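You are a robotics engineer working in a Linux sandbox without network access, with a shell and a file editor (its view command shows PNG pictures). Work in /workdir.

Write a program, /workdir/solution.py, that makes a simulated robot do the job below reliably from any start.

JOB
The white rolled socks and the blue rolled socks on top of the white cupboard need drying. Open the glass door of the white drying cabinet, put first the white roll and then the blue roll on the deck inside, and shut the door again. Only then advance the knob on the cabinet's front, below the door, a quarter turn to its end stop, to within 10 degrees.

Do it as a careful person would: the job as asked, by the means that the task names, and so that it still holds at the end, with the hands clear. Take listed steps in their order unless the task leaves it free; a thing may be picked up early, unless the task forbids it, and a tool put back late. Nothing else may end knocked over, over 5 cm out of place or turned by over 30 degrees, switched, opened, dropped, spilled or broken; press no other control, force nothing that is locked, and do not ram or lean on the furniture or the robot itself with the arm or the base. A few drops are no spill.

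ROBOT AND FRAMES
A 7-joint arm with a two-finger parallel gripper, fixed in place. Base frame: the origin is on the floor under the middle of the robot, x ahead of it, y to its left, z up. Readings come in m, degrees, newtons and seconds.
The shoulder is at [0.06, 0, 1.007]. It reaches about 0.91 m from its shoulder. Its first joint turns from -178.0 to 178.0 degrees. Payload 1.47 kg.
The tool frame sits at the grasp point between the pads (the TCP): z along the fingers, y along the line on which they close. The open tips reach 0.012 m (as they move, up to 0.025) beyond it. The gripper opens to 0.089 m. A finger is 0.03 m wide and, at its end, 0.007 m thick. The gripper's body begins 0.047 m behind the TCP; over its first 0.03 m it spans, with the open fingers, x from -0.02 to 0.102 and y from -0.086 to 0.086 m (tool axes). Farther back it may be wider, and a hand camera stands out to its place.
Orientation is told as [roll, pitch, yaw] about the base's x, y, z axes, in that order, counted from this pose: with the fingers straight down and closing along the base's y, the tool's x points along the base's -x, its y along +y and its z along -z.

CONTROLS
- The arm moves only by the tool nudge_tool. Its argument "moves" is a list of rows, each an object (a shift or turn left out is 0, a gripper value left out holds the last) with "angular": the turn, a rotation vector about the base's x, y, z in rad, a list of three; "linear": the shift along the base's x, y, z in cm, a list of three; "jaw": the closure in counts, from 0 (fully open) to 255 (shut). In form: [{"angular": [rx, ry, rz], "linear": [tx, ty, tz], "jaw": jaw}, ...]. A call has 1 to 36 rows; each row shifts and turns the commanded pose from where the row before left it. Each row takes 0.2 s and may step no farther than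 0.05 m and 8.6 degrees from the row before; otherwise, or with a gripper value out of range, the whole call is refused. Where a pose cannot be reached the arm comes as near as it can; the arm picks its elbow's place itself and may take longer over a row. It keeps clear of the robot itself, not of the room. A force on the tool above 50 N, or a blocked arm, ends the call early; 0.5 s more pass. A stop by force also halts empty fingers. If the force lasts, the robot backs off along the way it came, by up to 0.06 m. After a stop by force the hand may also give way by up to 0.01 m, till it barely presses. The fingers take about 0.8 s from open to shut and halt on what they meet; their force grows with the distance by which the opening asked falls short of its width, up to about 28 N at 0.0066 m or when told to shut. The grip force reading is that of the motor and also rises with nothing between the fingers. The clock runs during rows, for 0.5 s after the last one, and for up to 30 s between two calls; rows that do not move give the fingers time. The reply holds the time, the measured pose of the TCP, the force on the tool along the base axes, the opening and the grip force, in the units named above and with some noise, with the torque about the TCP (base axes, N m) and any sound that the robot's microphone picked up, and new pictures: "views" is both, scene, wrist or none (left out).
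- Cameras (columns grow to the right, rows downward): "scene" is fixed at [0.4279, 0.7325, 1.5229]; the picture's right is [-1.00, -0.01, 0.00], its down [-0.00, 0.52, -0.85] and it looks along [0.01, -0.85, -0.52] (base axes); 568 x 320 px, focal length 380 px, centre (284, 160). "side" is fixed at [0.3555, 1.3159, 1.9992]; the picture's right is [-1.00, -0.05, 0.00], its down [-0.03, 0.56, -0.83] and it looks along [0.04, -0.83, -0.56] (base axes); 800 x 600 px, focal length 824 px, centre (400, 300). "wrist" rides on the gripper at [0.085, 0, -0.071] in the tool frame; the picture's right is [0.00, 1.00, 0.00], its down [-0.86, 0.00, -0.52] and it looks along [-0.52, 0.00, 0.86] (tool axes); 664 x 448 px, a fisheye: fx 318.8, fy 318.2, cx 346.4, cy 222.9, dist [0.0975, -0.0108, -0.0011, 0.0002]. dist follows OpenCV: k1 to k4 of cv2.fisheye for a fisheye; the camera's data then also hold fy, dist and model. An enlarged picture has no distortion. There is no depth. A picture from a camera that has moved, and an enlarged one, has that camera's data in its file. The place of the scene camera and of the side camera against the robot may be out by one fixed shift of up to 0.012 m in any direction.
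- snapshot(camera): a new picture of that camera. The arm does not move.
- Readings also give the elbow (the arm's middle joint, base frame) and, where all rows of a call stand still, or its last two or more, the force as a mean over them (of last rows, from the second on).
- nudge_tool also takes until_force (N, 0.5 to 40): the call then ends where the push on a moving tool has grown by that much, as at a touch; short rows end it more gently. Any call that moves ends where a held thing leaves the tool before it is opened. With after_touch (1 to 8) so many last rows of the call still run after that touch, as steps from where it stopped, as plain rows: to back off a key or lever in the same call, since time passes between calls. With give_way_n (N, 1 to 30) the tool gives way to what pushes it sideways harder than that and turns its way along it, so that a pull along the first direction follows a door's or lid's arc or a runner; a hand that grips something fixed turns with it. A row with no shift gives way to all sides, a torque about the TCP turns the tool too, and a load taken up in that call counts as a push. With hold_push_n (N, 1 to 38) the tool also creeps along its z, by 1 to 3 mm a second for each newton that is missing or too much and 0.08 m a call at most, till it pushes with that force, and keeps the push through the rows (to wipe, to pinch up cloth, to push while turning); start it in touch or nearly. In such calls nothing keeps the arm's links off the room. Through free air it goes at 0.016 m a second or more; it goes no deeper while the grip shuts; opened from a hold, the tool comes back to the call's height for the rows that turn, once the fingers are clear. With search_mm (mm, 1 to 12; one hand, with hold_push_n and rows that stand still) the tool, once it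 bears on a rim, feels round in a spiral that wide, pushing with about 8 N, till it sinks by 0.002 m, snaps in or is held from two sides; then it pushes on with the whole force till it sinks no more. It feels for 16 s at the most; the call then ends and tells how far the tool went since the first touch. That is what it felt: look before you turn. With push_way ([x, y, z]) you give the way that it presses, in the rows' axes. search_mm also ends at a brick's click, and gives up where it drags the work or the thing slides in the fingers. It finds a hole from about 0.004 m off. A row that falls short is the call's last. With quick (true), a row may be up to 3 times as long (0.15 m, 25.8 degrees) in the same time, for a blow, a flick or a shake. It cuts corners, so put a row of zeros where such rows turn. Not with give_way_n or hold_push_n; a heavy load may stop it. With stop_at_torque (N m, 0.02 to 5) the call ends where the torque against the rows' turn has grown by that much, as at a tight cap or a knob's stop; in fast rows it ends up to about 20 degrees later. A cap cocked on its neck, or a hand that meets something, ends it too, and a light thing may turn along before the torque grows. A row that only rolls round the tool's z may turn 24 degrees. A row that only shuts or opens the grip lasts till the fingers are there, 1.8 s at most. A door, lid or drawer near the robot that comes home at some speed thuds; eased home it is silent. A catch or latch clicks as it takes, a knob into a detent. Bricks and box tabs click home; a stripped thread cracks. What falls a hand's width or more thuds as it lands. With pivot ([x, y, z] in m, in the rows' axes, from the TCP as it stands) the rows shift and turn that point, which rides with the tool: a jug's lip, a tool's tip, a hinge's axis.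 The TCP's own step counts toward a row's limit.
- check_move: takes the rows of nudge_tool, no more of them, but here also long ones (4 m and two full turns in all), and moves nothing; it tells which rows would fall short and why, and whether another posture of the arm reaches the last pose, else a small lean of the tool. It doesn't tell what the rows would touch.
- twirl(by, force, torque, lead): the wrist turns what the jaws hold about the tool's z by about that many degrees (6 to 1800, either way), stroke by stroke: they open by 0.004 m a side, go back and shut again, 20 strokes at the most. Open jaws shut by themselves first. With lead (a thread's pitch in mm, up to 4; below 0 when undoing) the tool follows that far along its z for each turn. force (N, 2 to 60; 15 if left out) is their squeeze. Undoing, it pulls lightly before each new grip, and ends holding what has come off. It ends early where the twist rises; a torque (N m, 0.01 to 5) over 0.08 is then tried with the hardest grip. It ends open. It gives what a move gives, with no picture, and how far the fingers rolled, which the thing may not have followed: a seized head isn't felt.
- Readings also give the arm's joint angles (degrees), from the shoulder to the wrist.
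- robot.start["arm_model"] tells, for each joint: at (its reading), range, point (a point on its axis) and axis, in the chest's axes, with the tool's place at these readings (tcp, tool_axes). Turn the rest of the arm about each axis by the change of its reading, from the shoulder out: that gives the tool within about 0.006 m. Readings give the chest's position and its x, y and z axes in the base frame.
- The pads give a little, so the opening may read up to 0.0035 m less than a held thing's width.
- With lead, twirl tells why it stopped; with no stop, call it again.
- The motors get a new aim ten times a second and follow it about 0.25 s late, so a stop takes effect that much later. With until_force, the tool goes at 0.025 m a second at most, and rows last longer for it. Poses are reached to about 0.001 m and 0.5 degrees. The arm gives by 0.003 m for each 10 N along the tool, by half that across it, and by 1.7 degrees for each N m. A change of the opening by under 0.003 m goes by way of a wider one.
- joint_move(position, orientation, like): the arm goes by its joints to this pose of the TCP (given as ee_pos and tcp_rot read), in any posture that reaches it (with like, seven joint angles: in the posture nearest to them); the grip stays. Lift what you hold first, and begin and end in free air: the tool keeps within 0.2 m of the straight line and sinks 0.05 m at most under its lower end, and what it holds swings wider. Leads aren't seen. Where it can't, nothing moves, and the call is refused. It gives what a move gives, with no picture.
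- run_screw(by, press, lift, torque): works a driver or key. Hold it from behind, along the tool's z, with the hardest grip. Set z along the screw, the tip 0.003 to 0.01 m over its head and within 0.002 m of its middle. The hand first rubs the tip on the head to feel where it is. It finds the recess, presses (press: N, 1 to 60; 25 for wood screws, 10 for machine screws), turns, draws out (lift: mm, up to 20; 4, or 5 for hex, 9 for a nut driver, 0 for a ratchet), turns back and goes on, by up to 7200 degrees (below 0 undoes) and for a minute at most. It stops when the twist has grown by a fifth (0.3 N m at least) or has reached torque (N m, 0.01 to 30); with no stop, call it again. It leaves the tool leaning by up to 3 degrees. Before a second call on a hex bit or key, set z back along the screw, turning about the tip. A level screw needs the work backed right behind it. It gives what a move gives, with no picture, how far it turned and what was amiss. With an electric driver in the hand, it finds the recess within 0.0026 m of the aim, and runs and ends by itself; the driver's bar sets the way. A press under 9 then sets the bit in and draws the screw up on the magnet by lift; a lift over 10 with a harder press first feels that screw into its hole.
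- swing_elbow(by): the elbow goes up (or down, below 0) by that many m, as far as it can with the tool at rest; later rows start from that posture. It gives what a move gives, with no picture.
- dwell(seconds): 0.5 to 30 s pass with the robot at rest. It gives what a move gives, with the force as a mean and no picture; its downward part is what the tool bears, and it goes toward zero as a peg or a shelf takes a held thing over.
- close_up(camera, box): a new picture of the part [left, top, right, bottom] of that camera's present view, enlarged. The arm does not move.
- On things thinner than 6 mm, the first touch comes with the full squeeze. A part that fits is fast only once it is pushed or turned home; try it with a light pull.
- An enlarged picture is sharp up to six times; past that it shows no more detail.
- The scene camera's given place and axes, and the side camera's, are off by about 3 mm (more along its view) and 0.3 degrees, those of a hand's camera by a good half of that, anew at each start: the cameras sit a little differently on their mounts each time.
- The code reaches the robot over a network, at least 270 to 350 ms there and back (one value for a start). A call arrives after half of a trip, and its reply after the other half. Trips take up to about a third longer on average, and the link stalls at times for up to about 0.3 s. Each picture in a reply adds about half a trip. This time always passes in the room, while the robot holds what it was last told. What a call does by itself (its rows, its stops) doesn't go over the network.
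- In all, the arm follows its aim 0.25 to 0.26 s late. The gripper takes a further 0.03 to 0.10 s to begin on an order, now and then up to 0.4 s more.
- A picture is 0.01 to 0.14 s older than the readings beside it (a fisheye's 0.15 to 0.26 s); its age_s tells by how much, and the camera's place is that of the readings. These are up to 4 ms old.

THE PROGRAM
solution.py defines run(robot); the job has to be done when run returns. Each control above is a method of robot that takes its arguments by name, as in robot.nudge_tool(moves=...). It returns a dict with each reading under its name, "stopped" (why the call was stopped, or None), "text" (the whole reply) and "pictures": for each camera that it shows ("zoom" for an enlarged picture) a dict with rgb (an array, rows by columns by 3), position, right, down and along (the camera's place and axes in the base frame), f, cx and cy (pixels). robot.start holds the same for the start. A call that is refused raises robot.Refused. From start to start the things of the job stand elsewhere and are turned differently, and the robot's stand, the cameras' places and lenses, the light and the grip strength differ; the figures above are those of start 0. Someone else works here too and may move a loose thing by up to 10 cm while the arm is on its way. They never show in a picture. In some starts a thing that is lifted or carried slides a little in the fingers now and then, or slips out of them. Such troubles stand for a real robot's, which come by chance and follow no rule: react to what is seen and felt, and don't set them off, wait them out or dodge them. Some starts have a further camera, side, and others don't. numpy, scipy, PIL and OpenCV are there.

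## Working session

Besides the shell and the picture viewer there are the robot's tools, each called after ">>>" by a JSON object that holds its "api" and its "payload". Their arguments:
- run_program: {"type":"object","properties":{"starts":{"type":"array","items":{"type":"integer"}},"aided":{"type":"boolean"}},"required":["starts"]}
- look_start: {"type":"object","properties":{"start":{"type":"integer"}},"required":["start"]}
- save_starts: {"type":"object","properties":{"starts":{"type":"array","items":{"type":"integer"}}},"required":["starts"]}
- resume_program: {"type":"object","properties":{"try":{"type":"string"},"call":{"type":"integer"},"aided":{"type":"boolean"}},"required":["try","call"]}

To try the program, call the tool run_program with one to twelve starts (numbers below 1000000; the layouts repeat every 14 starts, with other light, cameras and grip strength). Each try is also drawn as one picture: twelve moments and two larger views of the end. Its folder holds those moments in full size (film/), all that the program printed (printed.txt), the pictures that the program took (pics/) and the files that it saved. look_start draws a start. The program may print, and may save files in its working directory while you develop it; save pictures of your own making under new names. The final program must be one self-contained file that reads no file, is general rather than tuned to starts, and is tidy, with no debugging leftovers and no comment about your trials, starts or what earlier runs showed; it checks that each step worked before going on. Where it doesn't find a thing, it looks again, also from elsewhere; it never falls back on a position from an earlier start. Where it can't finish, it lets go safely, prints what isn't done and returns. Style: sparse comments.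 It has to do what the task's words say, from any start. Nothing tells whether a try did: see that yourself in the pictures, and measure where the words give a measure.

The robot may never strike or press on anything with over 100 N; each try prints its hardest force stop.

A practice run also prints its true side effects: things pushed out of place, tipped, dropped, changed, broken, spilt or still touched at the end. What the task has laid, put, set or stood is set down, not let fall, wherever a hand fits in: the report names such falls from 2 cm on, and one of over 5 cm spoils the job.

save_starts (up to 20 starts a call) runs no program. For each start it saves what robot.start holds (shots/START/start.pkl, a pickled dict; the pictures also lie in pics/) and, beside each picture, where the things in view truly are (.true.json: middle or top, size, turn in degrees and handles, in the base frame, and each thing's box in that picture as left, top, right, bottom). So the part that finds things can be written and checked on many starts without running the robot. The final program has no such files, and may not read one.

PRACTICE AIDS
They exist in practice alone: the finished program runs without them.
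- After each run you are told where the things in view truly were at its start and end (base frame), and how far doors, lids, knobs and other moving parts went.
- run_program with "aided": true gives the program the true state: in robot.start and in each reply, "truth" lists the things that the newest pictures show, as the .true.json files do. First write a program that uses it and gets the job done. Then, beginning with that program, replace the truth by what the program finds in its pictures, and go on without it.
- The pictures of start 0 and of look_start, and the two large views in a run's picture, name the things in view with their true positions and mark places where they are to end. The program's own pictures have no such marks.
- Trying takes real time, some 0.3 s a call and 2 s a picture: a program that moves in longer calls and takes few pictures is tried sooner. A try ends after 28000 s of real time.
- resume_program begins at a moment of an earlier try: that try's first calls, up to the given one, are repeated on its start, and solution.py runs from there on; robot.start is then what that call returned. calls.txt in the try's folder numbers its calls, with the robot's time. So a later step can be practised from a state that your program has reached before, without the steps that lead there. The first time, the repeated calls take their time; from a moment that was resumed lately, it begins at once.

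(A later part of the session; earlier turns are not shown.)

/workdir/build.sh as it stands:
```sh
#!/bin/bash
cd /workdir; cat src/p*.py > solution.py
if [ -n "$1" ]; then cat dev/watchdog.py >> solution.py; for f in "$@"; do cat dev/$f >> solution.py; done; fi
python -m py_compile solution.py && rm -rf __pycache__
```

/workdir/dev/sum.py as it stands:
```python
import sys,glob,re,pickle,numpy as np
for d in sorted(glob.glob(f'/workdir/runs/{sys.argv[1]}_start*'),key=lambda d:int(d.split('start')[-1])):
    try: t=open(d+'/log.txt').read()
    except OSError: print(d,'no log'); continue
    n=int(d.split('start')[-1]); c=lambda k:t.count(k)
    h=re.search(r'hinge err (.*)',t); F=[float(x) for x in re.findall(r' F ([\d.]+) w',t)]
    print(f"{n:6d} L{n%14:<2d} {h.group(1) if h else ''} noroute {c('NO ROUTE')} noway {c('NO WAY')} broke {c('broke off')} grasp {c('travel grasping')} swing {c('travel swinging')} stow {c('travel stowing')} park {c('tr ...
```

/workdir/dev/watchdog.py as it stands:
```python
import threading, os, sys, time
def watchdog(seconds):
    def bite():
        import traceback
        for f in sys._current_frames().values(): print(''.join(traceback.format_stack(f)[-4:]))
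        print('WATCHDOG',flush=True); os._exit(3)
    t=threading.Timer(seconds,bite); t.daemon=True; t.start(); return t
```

>>> {"api": "run_program", "payload": {"starts": [500,503,510,513,514,517,524,527,528,531,538,541], "aided": true}}

```text
start 500: the program ran to its end; ended at 540 s after 197 calls; force stops 0; side effects: none; picture: runs/043_start500/film.png
truly, at the start (base frame, m): shoe dryer door middle [0.836, 0.225, 0.985], turned to 0.0 degrees (shut 0.0, open 110.0); rolled socks middle [0.498, 0.567, 0.83], turned -75.0 degrees; shoe dryer top [0.953, 0.36, 0.864], turned -45.0 degrees; rolled socks middle [0.716, 0.635, 0.83], turned 79.0 degrees; shoe dryer knob middle [0.869, 0.172, 0.829], turned to 0.0 degrees (shut 0.0, open 90.0)
truly, at the end (base frame, m): shoe dryer door middle [0.836, 0.225, 0.985], turned to 0.0 degrees (shut 0.0, open 110.0); rolled socks middle [0.948, 0.234, 0.895], turned -162.0 degrees; shoe dryer top [0.953, 0.36, 0.864], turned -45.0 degrees; rolled socks middle [0.875, 0.323, 0.898], turned 41.0 degrees; shoe dryer knob middle [0.869, 0.172, 0.829], turned to 90.0 degrees (shut 0.0, open 90.0)
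truly, parts that move: shoe dryer door turns from 0 (shut) to 110 (open) degrees: 0 at the start, 0 to 105.7 on the way, 0 at the end; shoe dryer knob turns from 0 (shut) to 90 (open) degrees: 0 at the start, 0 to 90 on the way, 90 at the end; top right shoe care cupboard drawer slides from 0 (shut) to 348 (open) mm: 0 at the start, 0 to 0 on the way, 0 at the end; top left shoe care cupboard drawer slides from 0 (shut) to 348 (open) mm: 0 at the start, 0 to 0 on the way, 0 at the end; shoe dryer fan turns from 0 (shut) to 360 (open) degrees: -0 at the start, -0 to -0 on the way, -0 at the end; dampness needle turns from 0 (shut) to 64 (open) degrees: -0 at the start, -0 to -0 on the way, -0 at the end; shoe care cupboard door turns from 0 (shut) to 108 (open) degrees: 0 at the start, 0 to 0 on the way, 0 at the end
A roll has slipped out of the fingers.
A roll has slipped out of the fingers.
A roll has slipped out of the fingers.
Both rolls are on the deck, the door is shut and the knob is at its end stop.

start 503: the program ran to its end; ended at 447 s after 161 calls; force stops 0; side effects: none; picture: runs/043_start503/film.png
truly, at the start (base frame, m): shoe dryer door middle [0.836, 0.225, 0.985], turned to 0.0 degrees (shut 0.0, open 110.0); rolled socks middle [0.565, 0.637, 0.83], turned 122.0 degrees; rolled socks middle [0.747, 0.612, 0.83], turned -120.0 degrees; shoe dryer knob middle [0.869, 0.172, 0.829], turned to 0.0 degrees (shut 0.0, open 90.0)
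truly, at the end (base frame, m): shoe dryer door middle [0.836, 0.225, 0.985], turned to 0.0 degrees (shut 0.0, open 110.0); rolled socks middle [0.94, 0.258, 0.894], turned 22.0 degrees; shoe dryer top [0.953, 0.359, 0.864], turned -45.0 degrees; rolled socks middle [0.862, 0.338, 0.894], turned -126.0 degrees; shoe dryer knob middle [0.869, 0.172, 0.829], turned to 90.0 degrees (shut 0.0, open 90.0)
truly, parts that move: shoe dryer door turns from 0 (shut) to 110 (open) degrees: 0 at the start, 0 to 106.2 on the way, 0 at the end; shoe dryer knob turns from 0 (shut) to 90 (open) degrees: 0 at the start, 0 to 90 on the way, 90 at the end; top right shoe care cupboard drawer slides from 0 (shut) to 348 (open) mm: 0 at the start, 0 to 0 on the way, 0 at the end; top left shoe care cupboard drawer slides from 0 (shut) to 348 (open) mm: 0 at the start, 0 to 0 on the way, 0 at the end; shoe care cupboard door turns from 0 (shut) to 108 (open) degrees: 0 at the start, 0 to 0 on the way, 0 at the end; shoe dryer fan turns from 0 (shut) to 360 (open) degrees: 0 at the start, 0 to 0 on the way, 0 at the end; dampness needle turns from 0 (shut) to 64 (open) degrees: -0 at the start, -0 to -0 on the way, -0 at the end
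Both rolls are on the deck, the door is shut and the knob is at its end stop.

start 510: the program ran to its end; ended at 497 s after 174 calls; force stops 0; side effects: none; picture: runs/043_start510/film.png
truly, at the start (base frame, m): shoe dryer door middle [0.836, 0.225, 0.985], turned to 0.0 degrees (shut 0.0, open 110.0); rolled socks middle [0.775, 0.544, 0.83], turned 95.0 degrees; rolled socks middle [0.501, 0.551, 0.83], turned -41.0 degrees; shoe dryer knob middle [0.869, 0.172, 0.829], turned to 0.0 degrees (shut 0.0, open 90.0)
truly, at the end (base frame, m): shoe dryer door middle [0.836, 0.226, 0.985], turned to 0.0 degrees (shut 0.0, open 110.0); rolled socks middle [0.928, 0.246, 0.894], turned 29.0 degrees; rolled socks middle [0.858, 0.319, 0.894], turned 22.0 degrees; shoe dryer knob middle [0.869, 0.172, 0.829], turned to 90.0 degrees (shut 0.0, open 90.0)
truly, parts that move: shoe dryer door turns from 0 (shut) to 110 (open) degrees: 0 at the start, 0 to 106.9 on the way, 0 at the end; shoe dryer knob turns from 0 (shut) to 90 (open) degrees: 0 at the start, 0 to 90 on the way, 90 at the end; shoe dryer fan turns from 0 (shut) to 360 (open) degrees: -0 at the start, -0 to -0 on the way, -0 at the end; top right shoe care cupboard drawer slides from 0 (shut) to 348 (open) mm: 0 at the start, 0 to 0 on the way, 0 at the end; shoe care cupboard door turns from 0 (shut) to 108 (open) degrees: 0 at the start, 0 to 0 on the way, 0 at the end; top left shoe care cupboard drawer slides from 0 (shut) to 348 (open) mm: 0 at the start, 0 to 0 on the way, 0 at the end; dampness needle turns from 0 (shut) to 64 (open) degrees: -0 at the start, -0 to -0 on the way, -0 at the end
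Both rolls are on the deck, the door is shut and the knob is at its end stop.

start 513: the program ran to its end; ended at 452 s after 173 calls; force stops 0; side effects: none; picture: runs/043_start513/film.png
truly, at the start (base frame, m): shoe dryer door middle [0.836, 0.225, 0.985], turned to 0.0 degrees (shut 0.0, open 110.0); rolled socks middle [0.59, 0.547, 0.83], turned -82.0 degrees; rolled socks middle [0.732, 0.623, 0.83], turned -138.0 degrees; shoe dryer knob middle [0.869, 0.172, 0.829], turned to 0.0 degrees (shut 0.0, open 90.0)
truly, at the end (base frame, m): shoe dryer door middle [0.836, 0.225, 0.985], turned to 0.0 degrees (shut 0.0, open 110.0); rolled socks middle [0.926, 0.253, 0.894], turned -152.0 degrees; shoe dryer top [0.953, 0.359, 0.864], turned -45.0 degrees; rolled socks middle [0.855, 0.337, 0.894], turned -126.0 degrees; shoe dryer knob middle [0.869, 0.172, 0.829], turned to 90.0 degrees (shut 0.0, open 90.0)
truly, parts that move: shoe dryer door turns from 0 (shut) to 110 (open) degrees: 0 at the start, 0 to 106.3 on the way, 0 at the end; shoe dryer knob turns from 0 (shut) to 90 (open) degrees: 0 at the start, 0 to 90 on the way, 90 at the end; top left shoe care cupboard drawer slides from 0 (shut) to 348 (open) mm: 0 at the start, 0 to 0 on the way, 0 at the end; shoe care cupboard door turns from 0 (shut) to 108 (open) degrees: 0 at the start, 0 to 0 on the way, 0 at the end; top right shoe care cupboard drawer slides from 0 (shut) to 348 (open) mm: 0 at the start, 0 to 0 on the way, 0 at the end; shoe dryer fan turns from 0 (shut) to 360 (open) degrees: -0 at the start, -0 to -0 on the way, -0 at the end; dampness needle turns from 0 (shut) to 64 (open) degrees: -0 at the start, -0 to -0 on the way, -0 at the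 end
Both rolls are on the deck, the door is shut and the knob is at its end stop.

start 514: the program ran to its end; ended at 406 s after 156 calls; force stops 0; side effects: none; picture: runs/043_start514/film.png
truly, at the start (base frame, m): shoe dryer door middle [0.836, 0.225, 0.985], turned to 0.0 degrees (shut 0.0, open 110.0); rolled socks middle [0.498, 0.567, 0.83], turned -75.0 degrees; rolled socks middle [0.716, 0.635, 0.83], turned 79.0 degrees; shoe dryer knob middle [0.869, 0.172, 0.829], turned to 0.0 degrees (shut 0.0, open 90.0)
truly, at the end (base frame, m): shoe dryer door middle [0.836, 0.226, 0.985], turned to 0.0 degrees (shut 0.0, open 110.0); rolled socks middle [0.932, 0.25, 0.894], turned -137.0 degrees; rolled socks middle [0.844, 0.34, 0.894], turned 49.0 degrees; shoe dryer knob middle [0.869, 0.172, 0.829], turned to 90.0 degrees (shut 0.0, open 90.0)
truly, parts that move: shoe dryer door turns from 0 (shut) to 110 (open) degrees: 0 at the start, 0 to 107 on the way, 0 at the end; shoe dryer knob turns from 0 (shut) to 90 (open) degrees: 0 at the start, 0 to 90 on the way, 90 at the end; shoe dryer fan turns from 0 (shut) to 360 (open) degrees: -0 at the start, -0 to -0 on the way, -0 at the end; top right shoe care cupboard drawer slides from 0 (shut) to 348 (open) mm: 0 at the start, 0 to 0 on the way, 0 at the end; top left shoe care cupboard drawer slides from 0 (shut) to 348 (open) mm: 0 at the start, 0 to 0 on the way, 0 at the end; shoe care cupboard door turns from 0 (shut) to 108 (open) degrees: 0 at the start, 0 to 0 on the way, 0 at the end; dampness needle turns from 0 (shut) to 64 (open) degrees: -0 at the start, -0 to -0 on the way, -0 at the end
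Both rolls are on the deck, the door is shut and the knob is at its end stop.

start 517: the program ran to its end; ended at 426 s after 146 calls; force stops 0; side effects: none; picture: runs/043_start517/film.png
truly, at the start (base frame, m): shoe dryer door middle [0.836, 0.225, 0.985], turned to 0.0 degrees (shut 0.0, open 110.0); rolled socks middle [0.565, 0.637, 0.83], turned 122.0 degrees; shoe dryer top [0.953, 0.359, 0.864], turned -45.0 degrees; rolled socks middle [0.747, 0.612, 0.83], turned -120.0 degrees; shoe dryer knob middle [0.869, 0.172, 0.829], turned to 0.0 degrees (shut 0.0, open 90.0)
truly, at the end (base frame, m): shoe dryer door middle [0.836, 0.225, 0.985], turned to 0.0 degrees (shut 0.0, open 110.0); rolled socks middle [0.935, 0.242, 0.894], turned 39.0 degrees; shoe dryer top [0.953, 0.359, 0.864], turned -45.0 degrees; rolled socks middle [0.871, 0.306, 0.895], turned -127.0 degrees; shoe dryer knob middle [0.869, 0.172, 0.829], turned to 90.0 degrees (shut 0.0, open 90.0)
truly, parts that move: shoe dryer door turns from 0 (shut) to 110 (open) degrees: 0 at the start, 0 to 105.4 on the way, 0 at the end; shoe dryer knob turns from 0 (shut) to 90 (open) degrees: 0 at the start, 0 to 90 on the way, 90 at the end; top right shoe care cupboard drawer slides from 0 (shut) to 348 (open) mm: 0 at the start, 0 to 0 on the way, 0 at the end; top left shoe care cupboard drawer slides from 0 (shut) to 348 (open) mm: 0 at the start, 0 to 0 on the way, 0 at the end; shoe dryer fan turns from 0 (shut) to 360 (open) degrees: -0 at the start, -0 to -0 on the way, -0 at the end; dampness needle turns from 0 (shut) to 64 (open) degrees: -0 at the start, -0 to -0 on the way, -0 at the end
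Both rolls are on the deck, the door is shut and the knob is at its end stop.

start 524: the program ran to its end; ended at 463 s after 170 calls; force stops 0; side effects: none; picture: runs/043_start524/film.png
truly, at the start (base frame, m): shoe dryer door middle [0.836, 0.225, 0.985], turned to 0.0 degrees (shut 0.0, open 110.0); rolled socks middle [0.775, 0.544, 0.83], turned 95.0 degrees; shoe dryer top [0.953, 0.36, 0.864], turned -45.0 degrees; rolled socks middle [0.501, 0.551, 0.83], turned -41.0 degrees; shoe dryer knob middle [0.869, 0.172, 0.829], turned to 0.0 degrees (shut 0.0, open 90.0)
truly, at the end (base frame, m): shoe dryer door middle [0.836, 0.225, 0.985], turned to 0.0 degrees (shut 0.0, open 110.0); rolled socks middle [0.943, 0.236, 0.894], turned 22.0 degrees; shoe dryer top [0.953, 0.36, 0.864], turned -45.0 degrees; rolled socks middle [0.864, 0.316, 0.894], turned 28.0 degrees; shoe dryer knob middle [0.869, 0.172, 0.829], turned to 90.0 degrees (shut 0.0, open 90.0)
truly, parts that move: shoe dryer door turns from 0 (shut) to 110 (open) degrees: 0 at the start, 0 to 106.6 on the way, 0 at the end; shoe dryer knob turns from 0 (shut) to 90 (open) degrees: 0 at the start, 0 to 90 on the way, 90 at the end; shoe dryer fan turns from 0 (shut) to 360 (open) degrees: -0 at the start, -0 to -0 on the way, -0 at the end; top right shoe care cupboard drawer slides from 0 (shut) to 348 (open) mm: 0 at the start, 0 to 0 on the way, 0 at the end; shoe care cupboard door turns from 0 (shut) to 108 (open) degrees: 0 at the start, 0 to 0 on the way, 0 at the end; top left shoe care cupboard drawer slides from 0 (shut) to 348 (open) mm: 0 at the start, 0 to 0 on the way, 0 at the end; dampness needle turns from 0 (shut) to 64 (open) degrees: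 -0 at the start, -0 to -0 on the way, -0 at the end
Both rolls are on the deck, the door is shut and the knob is at its end stop.

start 527: the program ran to its end; ended at 431 s after 157 calls; force stops 0; side effects: none; picture: runs/043_start527/film.png
truly, at the start (base frame, m): shoe dryer door middle [0.836, 0.225, 0.985], turned to 0.0 degrees (shut 0.0, open 110.0); rolled socks middle [0.59, 0.547, 0.83], turned -82.0 degrees; rolled socks middle [0.732, 0.623, 0.83], turned -138.0 degrees; shoe dryer knob middle [0.869, 0.172, 0.829], turned to 0.0 degrees (shut 0.0, open 90.0)
truly, at the end (base frame, m): shoe dryer door middle [0.836, 0.225, 0.985], turned to 0.0 degrees (shut 0.0, open 110.0); rolled socks middle [0.931, 0.243, 0.894], turned -152.0 degrees; shoe dryer top [0.953, 0.36, 0.864], turned -45.0 degrees; rolled socks middle [0.874, 0.326, 0.894], turned -134.0 degrees; shoe dryer knob middle [0.869, 0.172, 0.829], turned to 90.0 degrees (shut 0.0, open 90.0)
truly, parts that move: shoe dryer door turns from 0 (shut) to 110 (open) degrees: 0 at the start, 0 to 106.5 on the way, 0 at the end; shoe dryer knob turns from 0 (shut) to 90 (open) degrees: 0 at the start, 0 to 90 on the way, 90 at the end; top left shoe care cupboard drawer slides from 0 (shut) to 348 (open) mm: 0 at the start, 0 to 0 on the way, 0 at the end; shoe care cupboard door turns from 0 (shut) to 108 (open) degrees: 0 at the start, 0 to 0 on the way, 0 at the end; top right shoe care cupboard drawer slides from 0 (shut) to 348 (open) mm: 0 at the start, 0 to 0 on the way, 0 at the end; shoe dryer fan turns from 0 (shut) to 360 (open) degrees: -0 at the start, -0 to -0 on the way, -0 at the end; dampness needle turns from 0 (shut) to 64 (open) degrees: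 -0 at the start, -0 to -0 on the way, -0 at the end
Both rolls are on the deck, the door is shut and the knob is at its end stop.

start 528: the program ran to its end; ended at 429 s after 157 calls; force stops 0; side effects: none; picture: runs/043_start528/film.png
truly, at the start (base frame, m): shoe dryer door middle [0.836, 0.225, 0.985], turned to 0.0 degrees (shut 0.0, open 110.0); rolled socks middle [0.498, 0.567, 0.83], turned -75.0 degrees; shoe dryer top [0.953, 0.36, 0.864], turned -45.0 degrees; rolled socks middle [0.716, 0.635, 0.83], turned 79.0 degrees; shoe dryer knob middle [0.869, 0.172, 0.829], turned to 0.0 degrees (shut 0.0, open 90.0)
truly, at the end (base frame, m): shoe dryer door middle [0.836, 0.225, 0.985], turned to 0.0 degrees (shut 0.0, open 110.0); rolled socks middle [0.927, 0.262, 0.894], turned -145.0 degrees; rolled socks middle [0.843, 0.332, 0.894], turned 55.0 degrees; shoe dryer knob middle [0.869, 0.172, 0.829], turned to 90.0 degrees (shut 0.0, open 90.0)
truly, parts that move: shoe dryer door turns from 0 (shut) to 110 (open) degrees: 0 at the start, 0 to 106.2 on the way, 0 at the end; shoe dryer knob turns from 0 (shut) to 90 (open) degrees: 0 at the start, 0 to 90 on the way, 90 at the end; shoe dryer fan turns from 0 (shut) to 360 (open) degrees: -0 at the start, -0 to -0 on the way, 0 at the end; top left shoe care cupboard drawer slides from 0 (shut) to 348 (open) mm: 0 at the start, 0 to 0 on the way, 0 at the end; top right shoe care cupboard drawer slides from 0 (shut) to 348 (open) mm: 0 at the start, 0 to 0 on the way, 0 at the end; shoe care cupboard door turns from 0 (shut) to 108 (open) degrees: 0 at the start, 0 to 0 on the way, 0 at the end; dampness needle turns from 0 (shut) to 64 (open) degrees: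 -0 at the start, -0 to -0 on the way, -0 at the end
Both rolls are on the deck, the door is shut and the knob is at its end stop.

start 531: the program ran to its end; ended at 480 s after 169 calls; force stops 0; side effects: none; picture: runs/043_start531/film.png
truly, at the start (base frame, m): shoe dryer door middle [0.836, 0.225, 0.985], turned to 0.0 degrees (shut 0.0, open 110.0); rolled socks middle [0.565, 0.637, 0.83], turned 122.0 degrees; shoe dryer top [0.953, 0.36, 0.864], turned -45.0 degrees; rolled socks middle [0.746, 0.613, 0.83], turned -119.0 degrees; shoe dryer knob middle [0.869, 0.172, 0.829], turned to 0.0 degrees (shut 0.0, open 90.0)
truly, at the end (base frame, m): shoe dryer door middle [0.836, 0.225, 0.985], turned to 0.0 degrees (shut 0.0, open 110.0); rolled socks middle [0.936, 0.251, 0.894], turned 28.0 degrees; shoe dryer top [0.953, 0.36, 0.864], turned -45.0 degrees; rolled socks middle [0.849, 0.332, 0.894], turned -109.0 degrees; shoe dryer knob middle [0.869, 0.172, 0.829], turned to 90.0 degrees (shut 0.0, open 90.0)
truly, parts that move: shoe dryer door turns from 0 (shut) to 110 (open) degrees: 0 at the start, 0 to 106 on the way, 0 at the end; shoe dryer knob turns from 0 (shut) to 90 (open) degrees: 0 at the start, 0 to 90 on the way, 90 at the end; top left shoe care cupboard drawer slides from 0 (shut) to 348 (open) mm: 0 at the start, 0 to 0 on the way, 0 at the end; top right shoe care cupboard drawer slides from 0 (shut) to 348 (open) mm: 0 at the start, 0 to 0 on the way, 0 at the end; shoe dryer fan turns from 0 (shut) to 360 (open) degrees: 0 at the start, 0 to 0 on the way, 0 at the end; dampness needle turns from 0 (shut) to 64 (open) degrees: -0 at the start, -0 to -0 on the way, -0 at the end
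Both rolls are on the deck, the door is shut and the knob is at its end stop.

start 538: the program ran to its end; ended at 437 s after 152 calls; force stops 0; side effects: none; picture: runs/043_start538/film.png
truly, at the start (base frame, m): shoe dryer door middle [0.836, 0.225, 0.985], turned to 0.0 degrees (shut 0.0, open 110.0); rolled socks middle [0.775, 0.544, 0.83], turned 95.0 degrees; shoe dryer top [0.953, 0.36, 0.864], turned -45.0 degrees; rolled socks middle [0.501, 0.551, 0.83], turned -41.0 degrees; shoe dryer knob middle [0.869, 0.172, 0.829], turned to 0.0 degrees (shut 0.0, open 90.0)
truly, at the end (base frame, m): shoe dryer door middle [0.836, 0.225, 0.985], turned to 0.0 degrees (shut 0.0, open 110.0); rolled socks middle [0.925, 0.252, 0.894], turned 61.0 degrees; shoe dryer top [0.953, 0.36, 0.864], turned -45.0 degrees; rolled socks middle [0.864, 0.313, 0.894], turned 35.0 degrees; shoe dryer knob middle [0.869, 0.172, 0.829], turned to 90.0 degrees (shut 0.0, open 90.0)
truly, parts that move: shoe dryer door turns from 0 (shut) to 110 (open) degrees: 0 at the start, 0 to 106.9 on the way, 0 at the end; shoe dryer knob turns from 0 (shut) to 90 (open) degrees: 0 at the start, 0 to 90 on the way, 90 at the end; shoe dryer fan turns from 0 (shut) to 360 (open) degrees: -0 at the start, -0 to -0 on the way, 0 at the end; top right shoe care cupboard drawer slides from 0 (shut) to 348 (open) mm: 0 at the start, 0 to 0 on the way, 0 at the end; shoe care cupboard door turns from 0 (shut) to 108 (open) degrees: 0 at the start, 0 to 0 on the way, 0 at the end; top left shoe care cupboard drawer slides from 0 (shut) to 348 (open) mm: 0 at the start, 0 to 0 on the way, 0 at the end; dampness needle turns from 0 (shut) to 64 (open) degrees: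 -0 at the start, -0 to -0 on the way, -0 at the end
Both rolls are on the deck, the door is shut and the knob is at its end stop.

start 541: the program ran to its end; ended at 439 s after 158 calls; force stops 0; side effects: none; picture: runs/043_start541/film.png
truly, at the start (base frame, m): shoe dryer door middle [0.836, 0.225, 0.985], turned to 0.0 degrees (shut 0.0, open 110.0); rolled socks middle [0.59, 0.547, 0.83], turned -82.0 degrees; rolled socks middle [0.732, 0.623, 0.83], turned -138.0 degrees; shoe dryer knob middle [0.869, 0.172, 0.829], turned to 0.0 degrees (shut 0.0, open 90.0)
truly, at the end (base frame, m): shoe dryer door middle [0.836, 0.225, 0.985], turned to 0.0 degrees (shut 0.0, open 110.0); rolled socks middle [0.92, 0.259, 0.894], turned -144.0 degrees; rolled socks middle [0.851, 0.329, 0.894], turned -136.0 degrees; shoe dryer knob middle [0.869, 0.172, 0.829], turned to 90.0 degrees (shut 0.0, open 90.0)
truly, parts that move: shoe dryer door turns from 0 (shut) to 110 (open) degrees: 0 at the start, 0 to 105.6 on the way, 0 at the end; shoe dryer knob turns from 0 (shut) to 90 (open) degrees: 0 at the start, 0 to 90 on the way, 90 at the end; top left shoe care cupboard drawer slides from 0 (shut) to 348 (open) mm: 0 at the start, 0 to 0 on the way, 0 at the end; shoe care cupboard door turns from 0 (shut) to 108 (open) degrees: 0 at the start, 0 to 0 on the way, 0 at the end; top right shoe care cupboard drawer slides from 0 (shut) to 348 (open) mm: 0 at the start, 0 to 0 on the way, 0 at the end; shoe dryer fan turns from 0 (shut) to 360 (open) degrees: -0 at the start, -0 to -0 on the way, -0 at the end; dampness needle turns from 0 (shut) to 64 (open) degrees: -0 at the start, -0 to -0 on the way, -0 at the end
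Both rolls are on the deck, the door is shut and the knob is at its end stop.
```

```bash
cd /workdir; python dev/sum.py 043; cut -c1-230 runs/043_start500/log.txt | grep -v "jaws\|fit_roll\|door_angle\|cabinet_" | head -130; tail -3 /tmp/fake2.txt
```

```text
   500 L10 [0.    0.002 0.   ] yaw 44.90 noroute 2 noway 3 broke 0 grasp 7 swing 4 stow 2 park 1 knob 1 looks 3 slip 2 unseen 1 Fmax 14.4 real 726 robot 540.0
   503 L13 [-0.001 -0.001  0.   ] yaw 45.04 noroute 0 noway 3 broke 1 grasp 4 swing 4 stow 2 park 1 knob 1 looks 2 slip 0 unseen 0 Fmax 2.4 real 605 robot 446.7
   510 L6  [-0.001 -0.004  0.   ] yaw 45.24 noroute 0 noway 7 broke 0 grasp 4 swing 4 stow 2 park 1 knob 1 looks 2 slip 0 unseen 0 Fmax 1.8 real 665 robot 496.9
   513 L9  [-0.002  0.     0.   ] yaw 45.07 noroute 0 noway 2 broke 0 grasp 4 swing 4 stow 2 park 1 knob 1 looks 2 slip 0 unseen 0 Fmax 12.9 real 618 robot 452.2
   514 L10 [-0.003 -0.     0.   ] yaw 44.88 noroute 0 noway 2 broke 0 grasp 3 swing 4 stow 2 park 1 knob 1 looks 2 slip 0 unseen 0 Fmax 1.1 real 549 robot 406.2
   517 L13 [0.001 0.002 0.   ] yaw 45.02 noroute 5 noway 1 broke 0 grasp 2 swing 4 stow 2 park 0 knob 1 looks 2 slip 0 unseen 0 Fmax 2.1 real 559 robot 425.7
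   524 L6  [-0.002  0.001  0.   ] yaw 44.88 noroute 0 noway 7 broke 0 grasp 4 swing 4 stow 2 park 1 knob 1 looks 2 slip 0 unseen 0 Fmax 1.7 real 625 robot 462.5
   527 L9  [-0.  0.  0.] yaw 45.04 noroute 0 noway 2 broke 0 grasp 3 swing 4 stow 2 park 1 knob 1 looks 2 slip 0 unseen 0 Fmax 2.3 real 556 robot 431.0
   528 L10 [0.001 0.002 0.   ] yaw 45.24 noroute 0 noway 2 broke 1 grasp 3 swing 4 stow 2 park 1 knob 1 looks 2 slip 0 unseen 0 Fmax 3.1 real 584 robot 429.1
   531 L13 [ 0.001 -0.003  0.   ] yaw 44.86 noroute 1 noway 4 broke 0 grasp 5 swing 4 stow 2 park 1 knob 1 looks 2 slip 0 unseen 0 Fmax 3.8 real 673 robot 480.1
   538 L6  [-0.002 -0.002  0.   ] yaw 44.96 noroute 0 noway 5 broke 0 grasp 3 swing 4 stow 2 park 0 knob 1 looks 2 slip 0 unseen 0 Fmax 3.4 real 566 robot 436.4
   541 L9  [-0.001  0.     0.   ] yaw 44.61 noroute 0 noway 2 broke 0 grasp 3 swing 4 stow 2 park 1 knob 1 looks 2 slip 0 unseen 0 Fmax 3.1 real 595 robot 438.4
find_cabinet @ 0
  measure_cabinet @ 0
    -> travel looking = way q [ 13   7  -4 132 -22 -25  16]
    # 5 truth door 0.0 | roll [0.005 0.301 0.83 ] 60 | roll [0.208 0.195 0.83 ] 34 | knob 0.0
  -> measure_cabinet = True 
-> find_cabinet = None hinge err [0.    0.002 0.   ] yaw 44.90
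prepare @ 5
  find_roll white @ 5
    -> travel looking = way q [ 28   7  16 121  -9   8   7]
    # 8 truth door 0.0 | roll [0.008 0.3   0.83 ] 60 | roll [0.211 0.194 0.83 ] 34 | knob 0.0
    -> see_roll white = True [0.003 0.299 0.83 ] 59
  find_roll blue @ 9
    # 10 truth door 0.0 | roll [0.008 0.3   0.83 ] 60 | roll [0.211 0.194 0.83 ] 34 | knob 0.0
    -> see_roll blue = True [0.211 0.19  0.83 ] 36
  make_ready white @ 11
    -> can_take white ((18 40) 24 0.021 0.320) 1.850 = True 
  make_ready blue @ 11
    -> can_take blue ((18 40) 24 0.021 0.320) 1.850 = True 
swing_door 1.850 @ 11
  -> travel swinging = way q [-45  68  70  86 -21   3 -45]
  # 16 truth door 0.0 | roll [0.008 0.3   0.83 ] 60 | roll [0.211 0.194 0.83 ] 34 | knob 0.0
  -> see_door = True 
  -> guide arr arr = True F [ 4.31   1.916 -0.4  ]
  # 26 truth door 59.5 | roll [0.008 0.3   0.83 ] 60 | roll [0.211 0.194 0.83 ] 34 | knob 0.0
  -> see_door = True 
  -> travel swinging = way q [ 15 -22  -3 144 -69  25 -95]
  # 31 truth door 59.5 | roll [0.008 0.3   0.83 ] 60 | roll [0.211 0.194 0.83 ] 34 | knob 0.0
  -> see_door = True 
  -> guide arr arr = True F [-1.556  0.422 -1.7  ]
  # 40 truth door 105.7 | roll [0.008 0.3   0.83 ] 60 | roll [0.211 0.194 0.83 ] 34 | knob 0.0
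  -> see_door = True 
stow white @ 40
  pick white ((18 40) 24 0.021 0.320) @ 40
    -> travel grasping m = way q [  26   25   23  109   84   20 -121]
    # 45 truth door 105.7 | roll [0.008 0.3   0.83 ] 60 | roll [0.211 0.194 0.83 ] 34 | knob 0.0 | drawer 0.0
    -> see_roll white = True [0.004 0.299 0.83 ] 60
    # 48 truth door 105.7 | roll [0.008 0.3   0.83 ] 60 | roll [0.211 0.194 0.83 ] 34 | knob 0.0 | drawer 0.0
    -> between_fingers white = True 
    . carried raw [ 0.001 -0.004  0.014][ 0.605 -0.319  0.729]
  # 51 truth door 105.7 | roll [0.011 0.306 0.884] 60 TOOL [ 0.007 -0.002  0.022] axis [-0.599  0.313 -0.737] | roll [0.211 0.194 0.83 ] 34 | knob 0.0 | drawer 0.0
  -> pick = True load ([ 0.004 -0.005  0.018] [ 0.617 -0.26   0.743])
  set_down Job @ 51
    # 56 truth door 105.7 | roll [-0.022 -0.236  0.938] -23 TOOL [ 0.009 -0.001  0.027] axis [-0.527  0.107 -0.843] | roll [0.211 0.194 0.83 ] 34 | knob 0.0 | drawer 0.0 | fan -0.0
    -> travel stowing m = way q [ -1  43  20  91  18 -10 -27]
    # 58 t 168.2 F 0.6 w 0.0424 stopped in row 6: the force on the tool changed by as much as was asked; the commanded pose now lies on the row's line, as far along as the tool got []
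  -> set_down = True 
  find_roll white @ 61
    # 62 truth door 105.7 | roll [ 0.092 -0.254  0.895] -27 | roll [0.211 0.194 0.83 ] 34 | knob 0.0 | drawer 0.0 | fan -0.0
    -> see_roll white = True [ 0.094 -0.251  0.893] -28
stow blue @ 63
  pick blue ((18 40) 24 0.021 0.320) @ 63
    . search NO WAY
    . search NO WAY
    . plan NO ROUTE
    . search NO WAY
    -> travel grasping m = None 
  -> pick = False 
  bring_nearer blue @ 64
    pick blue ((18 85) 45 0.014 0.450) @ 64
      . plan NO ROUTE
      -> travel grasping m = way q [ 63  58 -27  67  77  10 -75]
      # 75 truth door 105.7 | roll [ 0.092 -0.254  0.895] -27 | roll [0.149 0.172 0.83 ] 35 | knob 0.0 | fan -0.0
      -> see_roll blue = True [0.151 0.167 0.83 ] 36
      -> travel grasping m = way q [ 60  56 -35  63  62  36 -66]
      # 80 truth door 105.7 | roll [ 0.092 -0.254  0.895] -27 | roll [0.149 0.172 0.83 ] 35 | knob 0.0
      -> see_roll blue = True [0.15  0.167 0.83 ] 36
      # 83 truth door 105.7 | roll [ 0.092 -0.254  0.895] -27 | roll [0.149 0.172 0.83 ] 35 | knob 0.0 | drawer 0.0 | drawer 0.0 | door 0.0
      -> between_fingers blue = True 
      . carried raw [-0.002 -0.001  0.015][ 0.779 -0.192  0.597]
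    # 86 truth door 105.7 | roll [ 0.092 -0.254  0.895] -27 | roll [0.129 0.168 0.884] 28 TOOL [ 0.001 -0.001  0.019] axis [ 0.776 -0.055  0.628] | knob 0.0 | drawer 0.0
    -> pick = True load ([ 0.002 -0.002  0.018] [ 0.784 -0.155  0.601])
    park @ 86
      set_down Job @ 86
        # 89 truth door 105.7 | roll [ 0.092 -0.254  0.895] -27 | roll [0.038 0.229 0.911] 0 TOOL [ 0.001 -0.     0.019] axis [ 0.83  -0.061  0.554] | knob 0.0 | drawer 0.0
        -> travel parking m = way q [ 85  46 -50  88  56  33 -26]
        # 90 t 266.6 F 14.4 w 0.029 stopped in row 6: the force on the tool changed by as much as was asked; the commanded pose now lies on the row's line, as far along as the tool got []
        !! set_down Slipped()
      !! park Slipped()
    find_roll blue @ 92
      # 93 truth door 105.7 | roll [ 0.092 -0.254  0.895] -27 | roll [0.043 0.237 0.83 ] -2 | knob 0.0 | drawer 0.0
      -> see_roll blue = True [0.042 0.232 0.83 ] -3
  -> bring_nearer = True 
  pick blue ((18 40) 24 0.021 0.320) @ 94
    -> travel grasping m = way q [ 57  37   1 121  30 -47  -7]
    # 98 truth door 105.7 | roll [ 0.092 -0.254  0.895] -27 | roll [0.043 0.236 0.83 ] -2 | knob 0.0 | drawer 0.0
    -> see_roll blue = True [0.044 0.231 0.83 ] -2
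    # 101 truth door 105.7 | roll [ 0.092 -0.254  0.895] -27 | roll [0.043 0.236 0.83 ] -2 | knob 0.0 | drawer 0.0 | door 0.0
    -> between_fingers blue = True 
    . carried raw [-0.003 -0.001  0.017][ 0.397 -0.155  0.904]
  # 104 truth door 105.7 | roll [ 0.092 -0.254  0.895] -27 | roll [0.05  0.23  0.886] -5 TOOL [-0.001 -0.002  0.021] axis [ 0.41  -0.102  0.906] | knob 0.0 | drawer 0.0
  -> pick = True load ([-0.001 -0.002  0.022] [ 0.399 -0.125  0.908])
  set_down Job @ 104
    # 105 t 300.4 F 0.9 w 0.0002 stopped in row 20: the held thing left the tool; the commanded pose is now the measured one ['heard: thud']
    !! travel Slipped()
    !! set_down Slipped()
  find_roll blue @ 106
    # 107 truth door 105.7 | roll [ 0.092 -0.254  0.895] -27 | roll [0.037 0.261 0.833] -11 | knob 0.0
    -> see_roll blue = False 
    -> travel looking = way q [ 57  12 -13 108   8  23  -7]
    # 110 truth door 105.7 | roll [ 0.092 -0.254  0.895] -27 | roll [0.037 0.261 0.833] -11 | knob 0.0
    -> see_roll blue = True [0.036 0.259 0.83 ] -10
  pick blue ((18 40) 24 0.021 0.320) @ 111
    -> travel grasping m = way q [ 67  36  -8 120  29 -42  -8]
    # 115 truth door 105.7 | roll [ 0.092 -0.254  0.895] -27 | roll [0.037 0.261 0.833] -11 | knob 0.0 | drawer 0.0
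    -> see_roll blue = True [0.038 0.258 0.83 ] -9
    # 118 truth door 105.7 | roll [ 0.092 -0.254  0.895] -27 | roll [0.037 0.261 0.833] -11 | knob 0.0 | drawer 0.0 | door 0.0
    -> between_fingers blue = True 
    . carried raw [ 0.    -0.     0.012][0.411 0.034 0.911]
  # 121 truth door 105.7 | roll [ 0.092 -0.254  0.895] -27 | roll [0.044 0.257 0.89 ] -8 TOOL [0.005 0.    0.016] axis [0.419 0.032 0.907] | knob 0.0 | drawer 0.0
  -> pick = True load ([0.002 0.    0.017] [0.412 0.027 0.911])
  set_down Job @ 121
    # 122 t 342.1 F 0.8 w 0.0 stopped in row 20: the held thing left the tool; the commanded pose is now the measured one ['heard: thud']
    !! travel Slipped()
    !! set_down Slipped()
  find_roll blue @ 123
    # 124 truth door 105.7 | roll [ 0.092 -0.254  0.895] -27 | roll [0.116 0.167 0.834] -10 | knob 0.0
    -> see_roll blue = True [0.122 0.166 0.83 ] -8
  pick blue ((18 40) 24 0.021 0.320) @ 125
    -> travel grasping m = way q [ 65  47 -17  97  36 -26  -9]
    # 129 truth door 105.7 | roll [ 0.092 -0.254  0.895] -27 | roll [0.116 0.167 0.834] -10 | knob 0.0 | drawer 0.0
    -> see_roll blue = True [0.116 0.166 0.83 ] -12
    # 132 truth door 105.7 | roll [ 0.092 -0.254  0.895] -27 | roll [0.116 0.167 0.834] -10 | knob 0.0 | drawer 0.0 | drawer 0.0 | door 0.0
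    -> between_fingers blue = True 
    . carried raw [ 0.002 -0.003  0.017][ 0.435 -0.154  0.887]
  # 135 truth door 105.7 | roll [ 0.092 -0.254  0.895] -27 | roll [0.112 0.164 0.891] -19 TOOL [ 0.007 -0.     0.022] axis [ 0.435 -0.027  0.9  ] | knob 0.0 | drawer 0.0 | drawer 0.0
  -> pick = True load ([ 0.005 -0.003  0.022] [ 0.437 -0.124  0.891])
  set_down Job @ 135
    # 139 truth door 105.7 | roll [ 0.092 -0.254  0.895] -27 | roll [-0.031 -0.144  0.949] -7 TOOL [ 0.005 -0.     0.023] axis [ 0.42  -0.02   0.907] | knob 0.0 | drawer 0.0 | fan -0.0
    -> travel stowing m = way q [ -8  43  15  93 -66 -27  35]
    # 141 t 396.5 F 1.0 w 0.036 stopped in row 3: the force on the tool changed by as much as was asked; the commanded pose now lies on the row's line, as far along as the tool got []
62 [-0.502  0.392] -45 [0.052 0.26 ] 77 [0.079 0.111] 38 t 400 cpu 44 least 0.001 [ 0.082 -0.14   0.923] n 3 len 3.81 noroute 4 noway 2 
87 [-0.394  0.29 ] 90 [0.087 0.181] -56 [0.054 0.328] -89 t 341 cpu 44 least 0.002 [ 0.043 -0.115  0.926] n 2 len 3.31 noroute 6 noway 0 
126 [-0.702  0.208] 45 [0.207 0.075] 86 [0.027 0.085] 57 t 162 cpu 12 least 0.013 [-0.297 -0.109  1.   ] n 1 len 0.39 noroute 0 noway 39 Stopped: the white roll is out of reach. Not done: put the white roll on the deck; put the blue roll on the deck; shut the door; turn the knob.
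```

```bash
cd /workdir; ./build.sh; cp -r src src_044; python -B -c "import solution"; wc -l solution.py; grep -n "truth\|open(\|pickle\|watchdog\|import " solution.py; grep -n "#" solution.py; awk 'length>120' solution.py; md5sum solution.py; tail -2 /tmp/fake2.txt
```

```text
1394 solution.py
6:import copy
7:import itertools
8:import warnings
10:import cv2
11:import numpy as np
12:from scipy import ndimage
13:from scipy.spatial.transform import Rotation
18:# The furniture's build, in the cabinet's frame.
69:# ---------------------------------------------------------------- the arm and the room
76:LINK_BALLS = np.array([  # link, centre in its frame, radius
290:# ---------------------------------------------------------------- planning
436:    # A part that is too near already has to work its way out.
443:        # Carry by a short, low way, and over the furniture where that can be.
476:# ---------------------------------------------------------------- the ways to do each step
552:        # The roll's axis has to run through the pads for a good stretch, and the open hand must miss it.
702:# ---------------------------------------------------------------- moving the real arm
811:# ---------------------------------------------------------------- pictures
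958:    # White knit differs from white paint by its fine pattern, which runs two ways at once.
1042:# ---------------------------------------------------------------- the job
1048:# Grips: the hand's pitch and its liked value, the least hold along the roll, the most slant across it.
1058:    # -------- looking
1153:    # -------- the door
1186:    # -------- the rolls
1239:            # It touched too soon or not at all, so it hangs otherwise than was thought.
1336:    # -------- the knob
1346:            # The knob is shallow, so the finger tips first feel for the panel behind it.
2c4d13592a6e2e1bf6435cf5e6aaeafe  solution.py
87 [-0.394  0.29 ] 90 [0.087 0.181] -56 [0.054 0.328] -89 t 341 cpu 44 least 0.002 [ 0.043 -0.115  0.926] n 2 len 3.31 noroute 6 noway 0 
126 [-0.702  0.208] 45 [0.207 0.075] 86 [0.027 0.085] 57 t 162 cpu 12 least 0.013 [-0.297 -0.109  1.   ] n 1 len 0.39 noroute 0 noway 39 Stopped: the white roll is out of reach. Not done: put the white roll on the deck; put the blue roll on the deck; shut the door; turn the knob.
```

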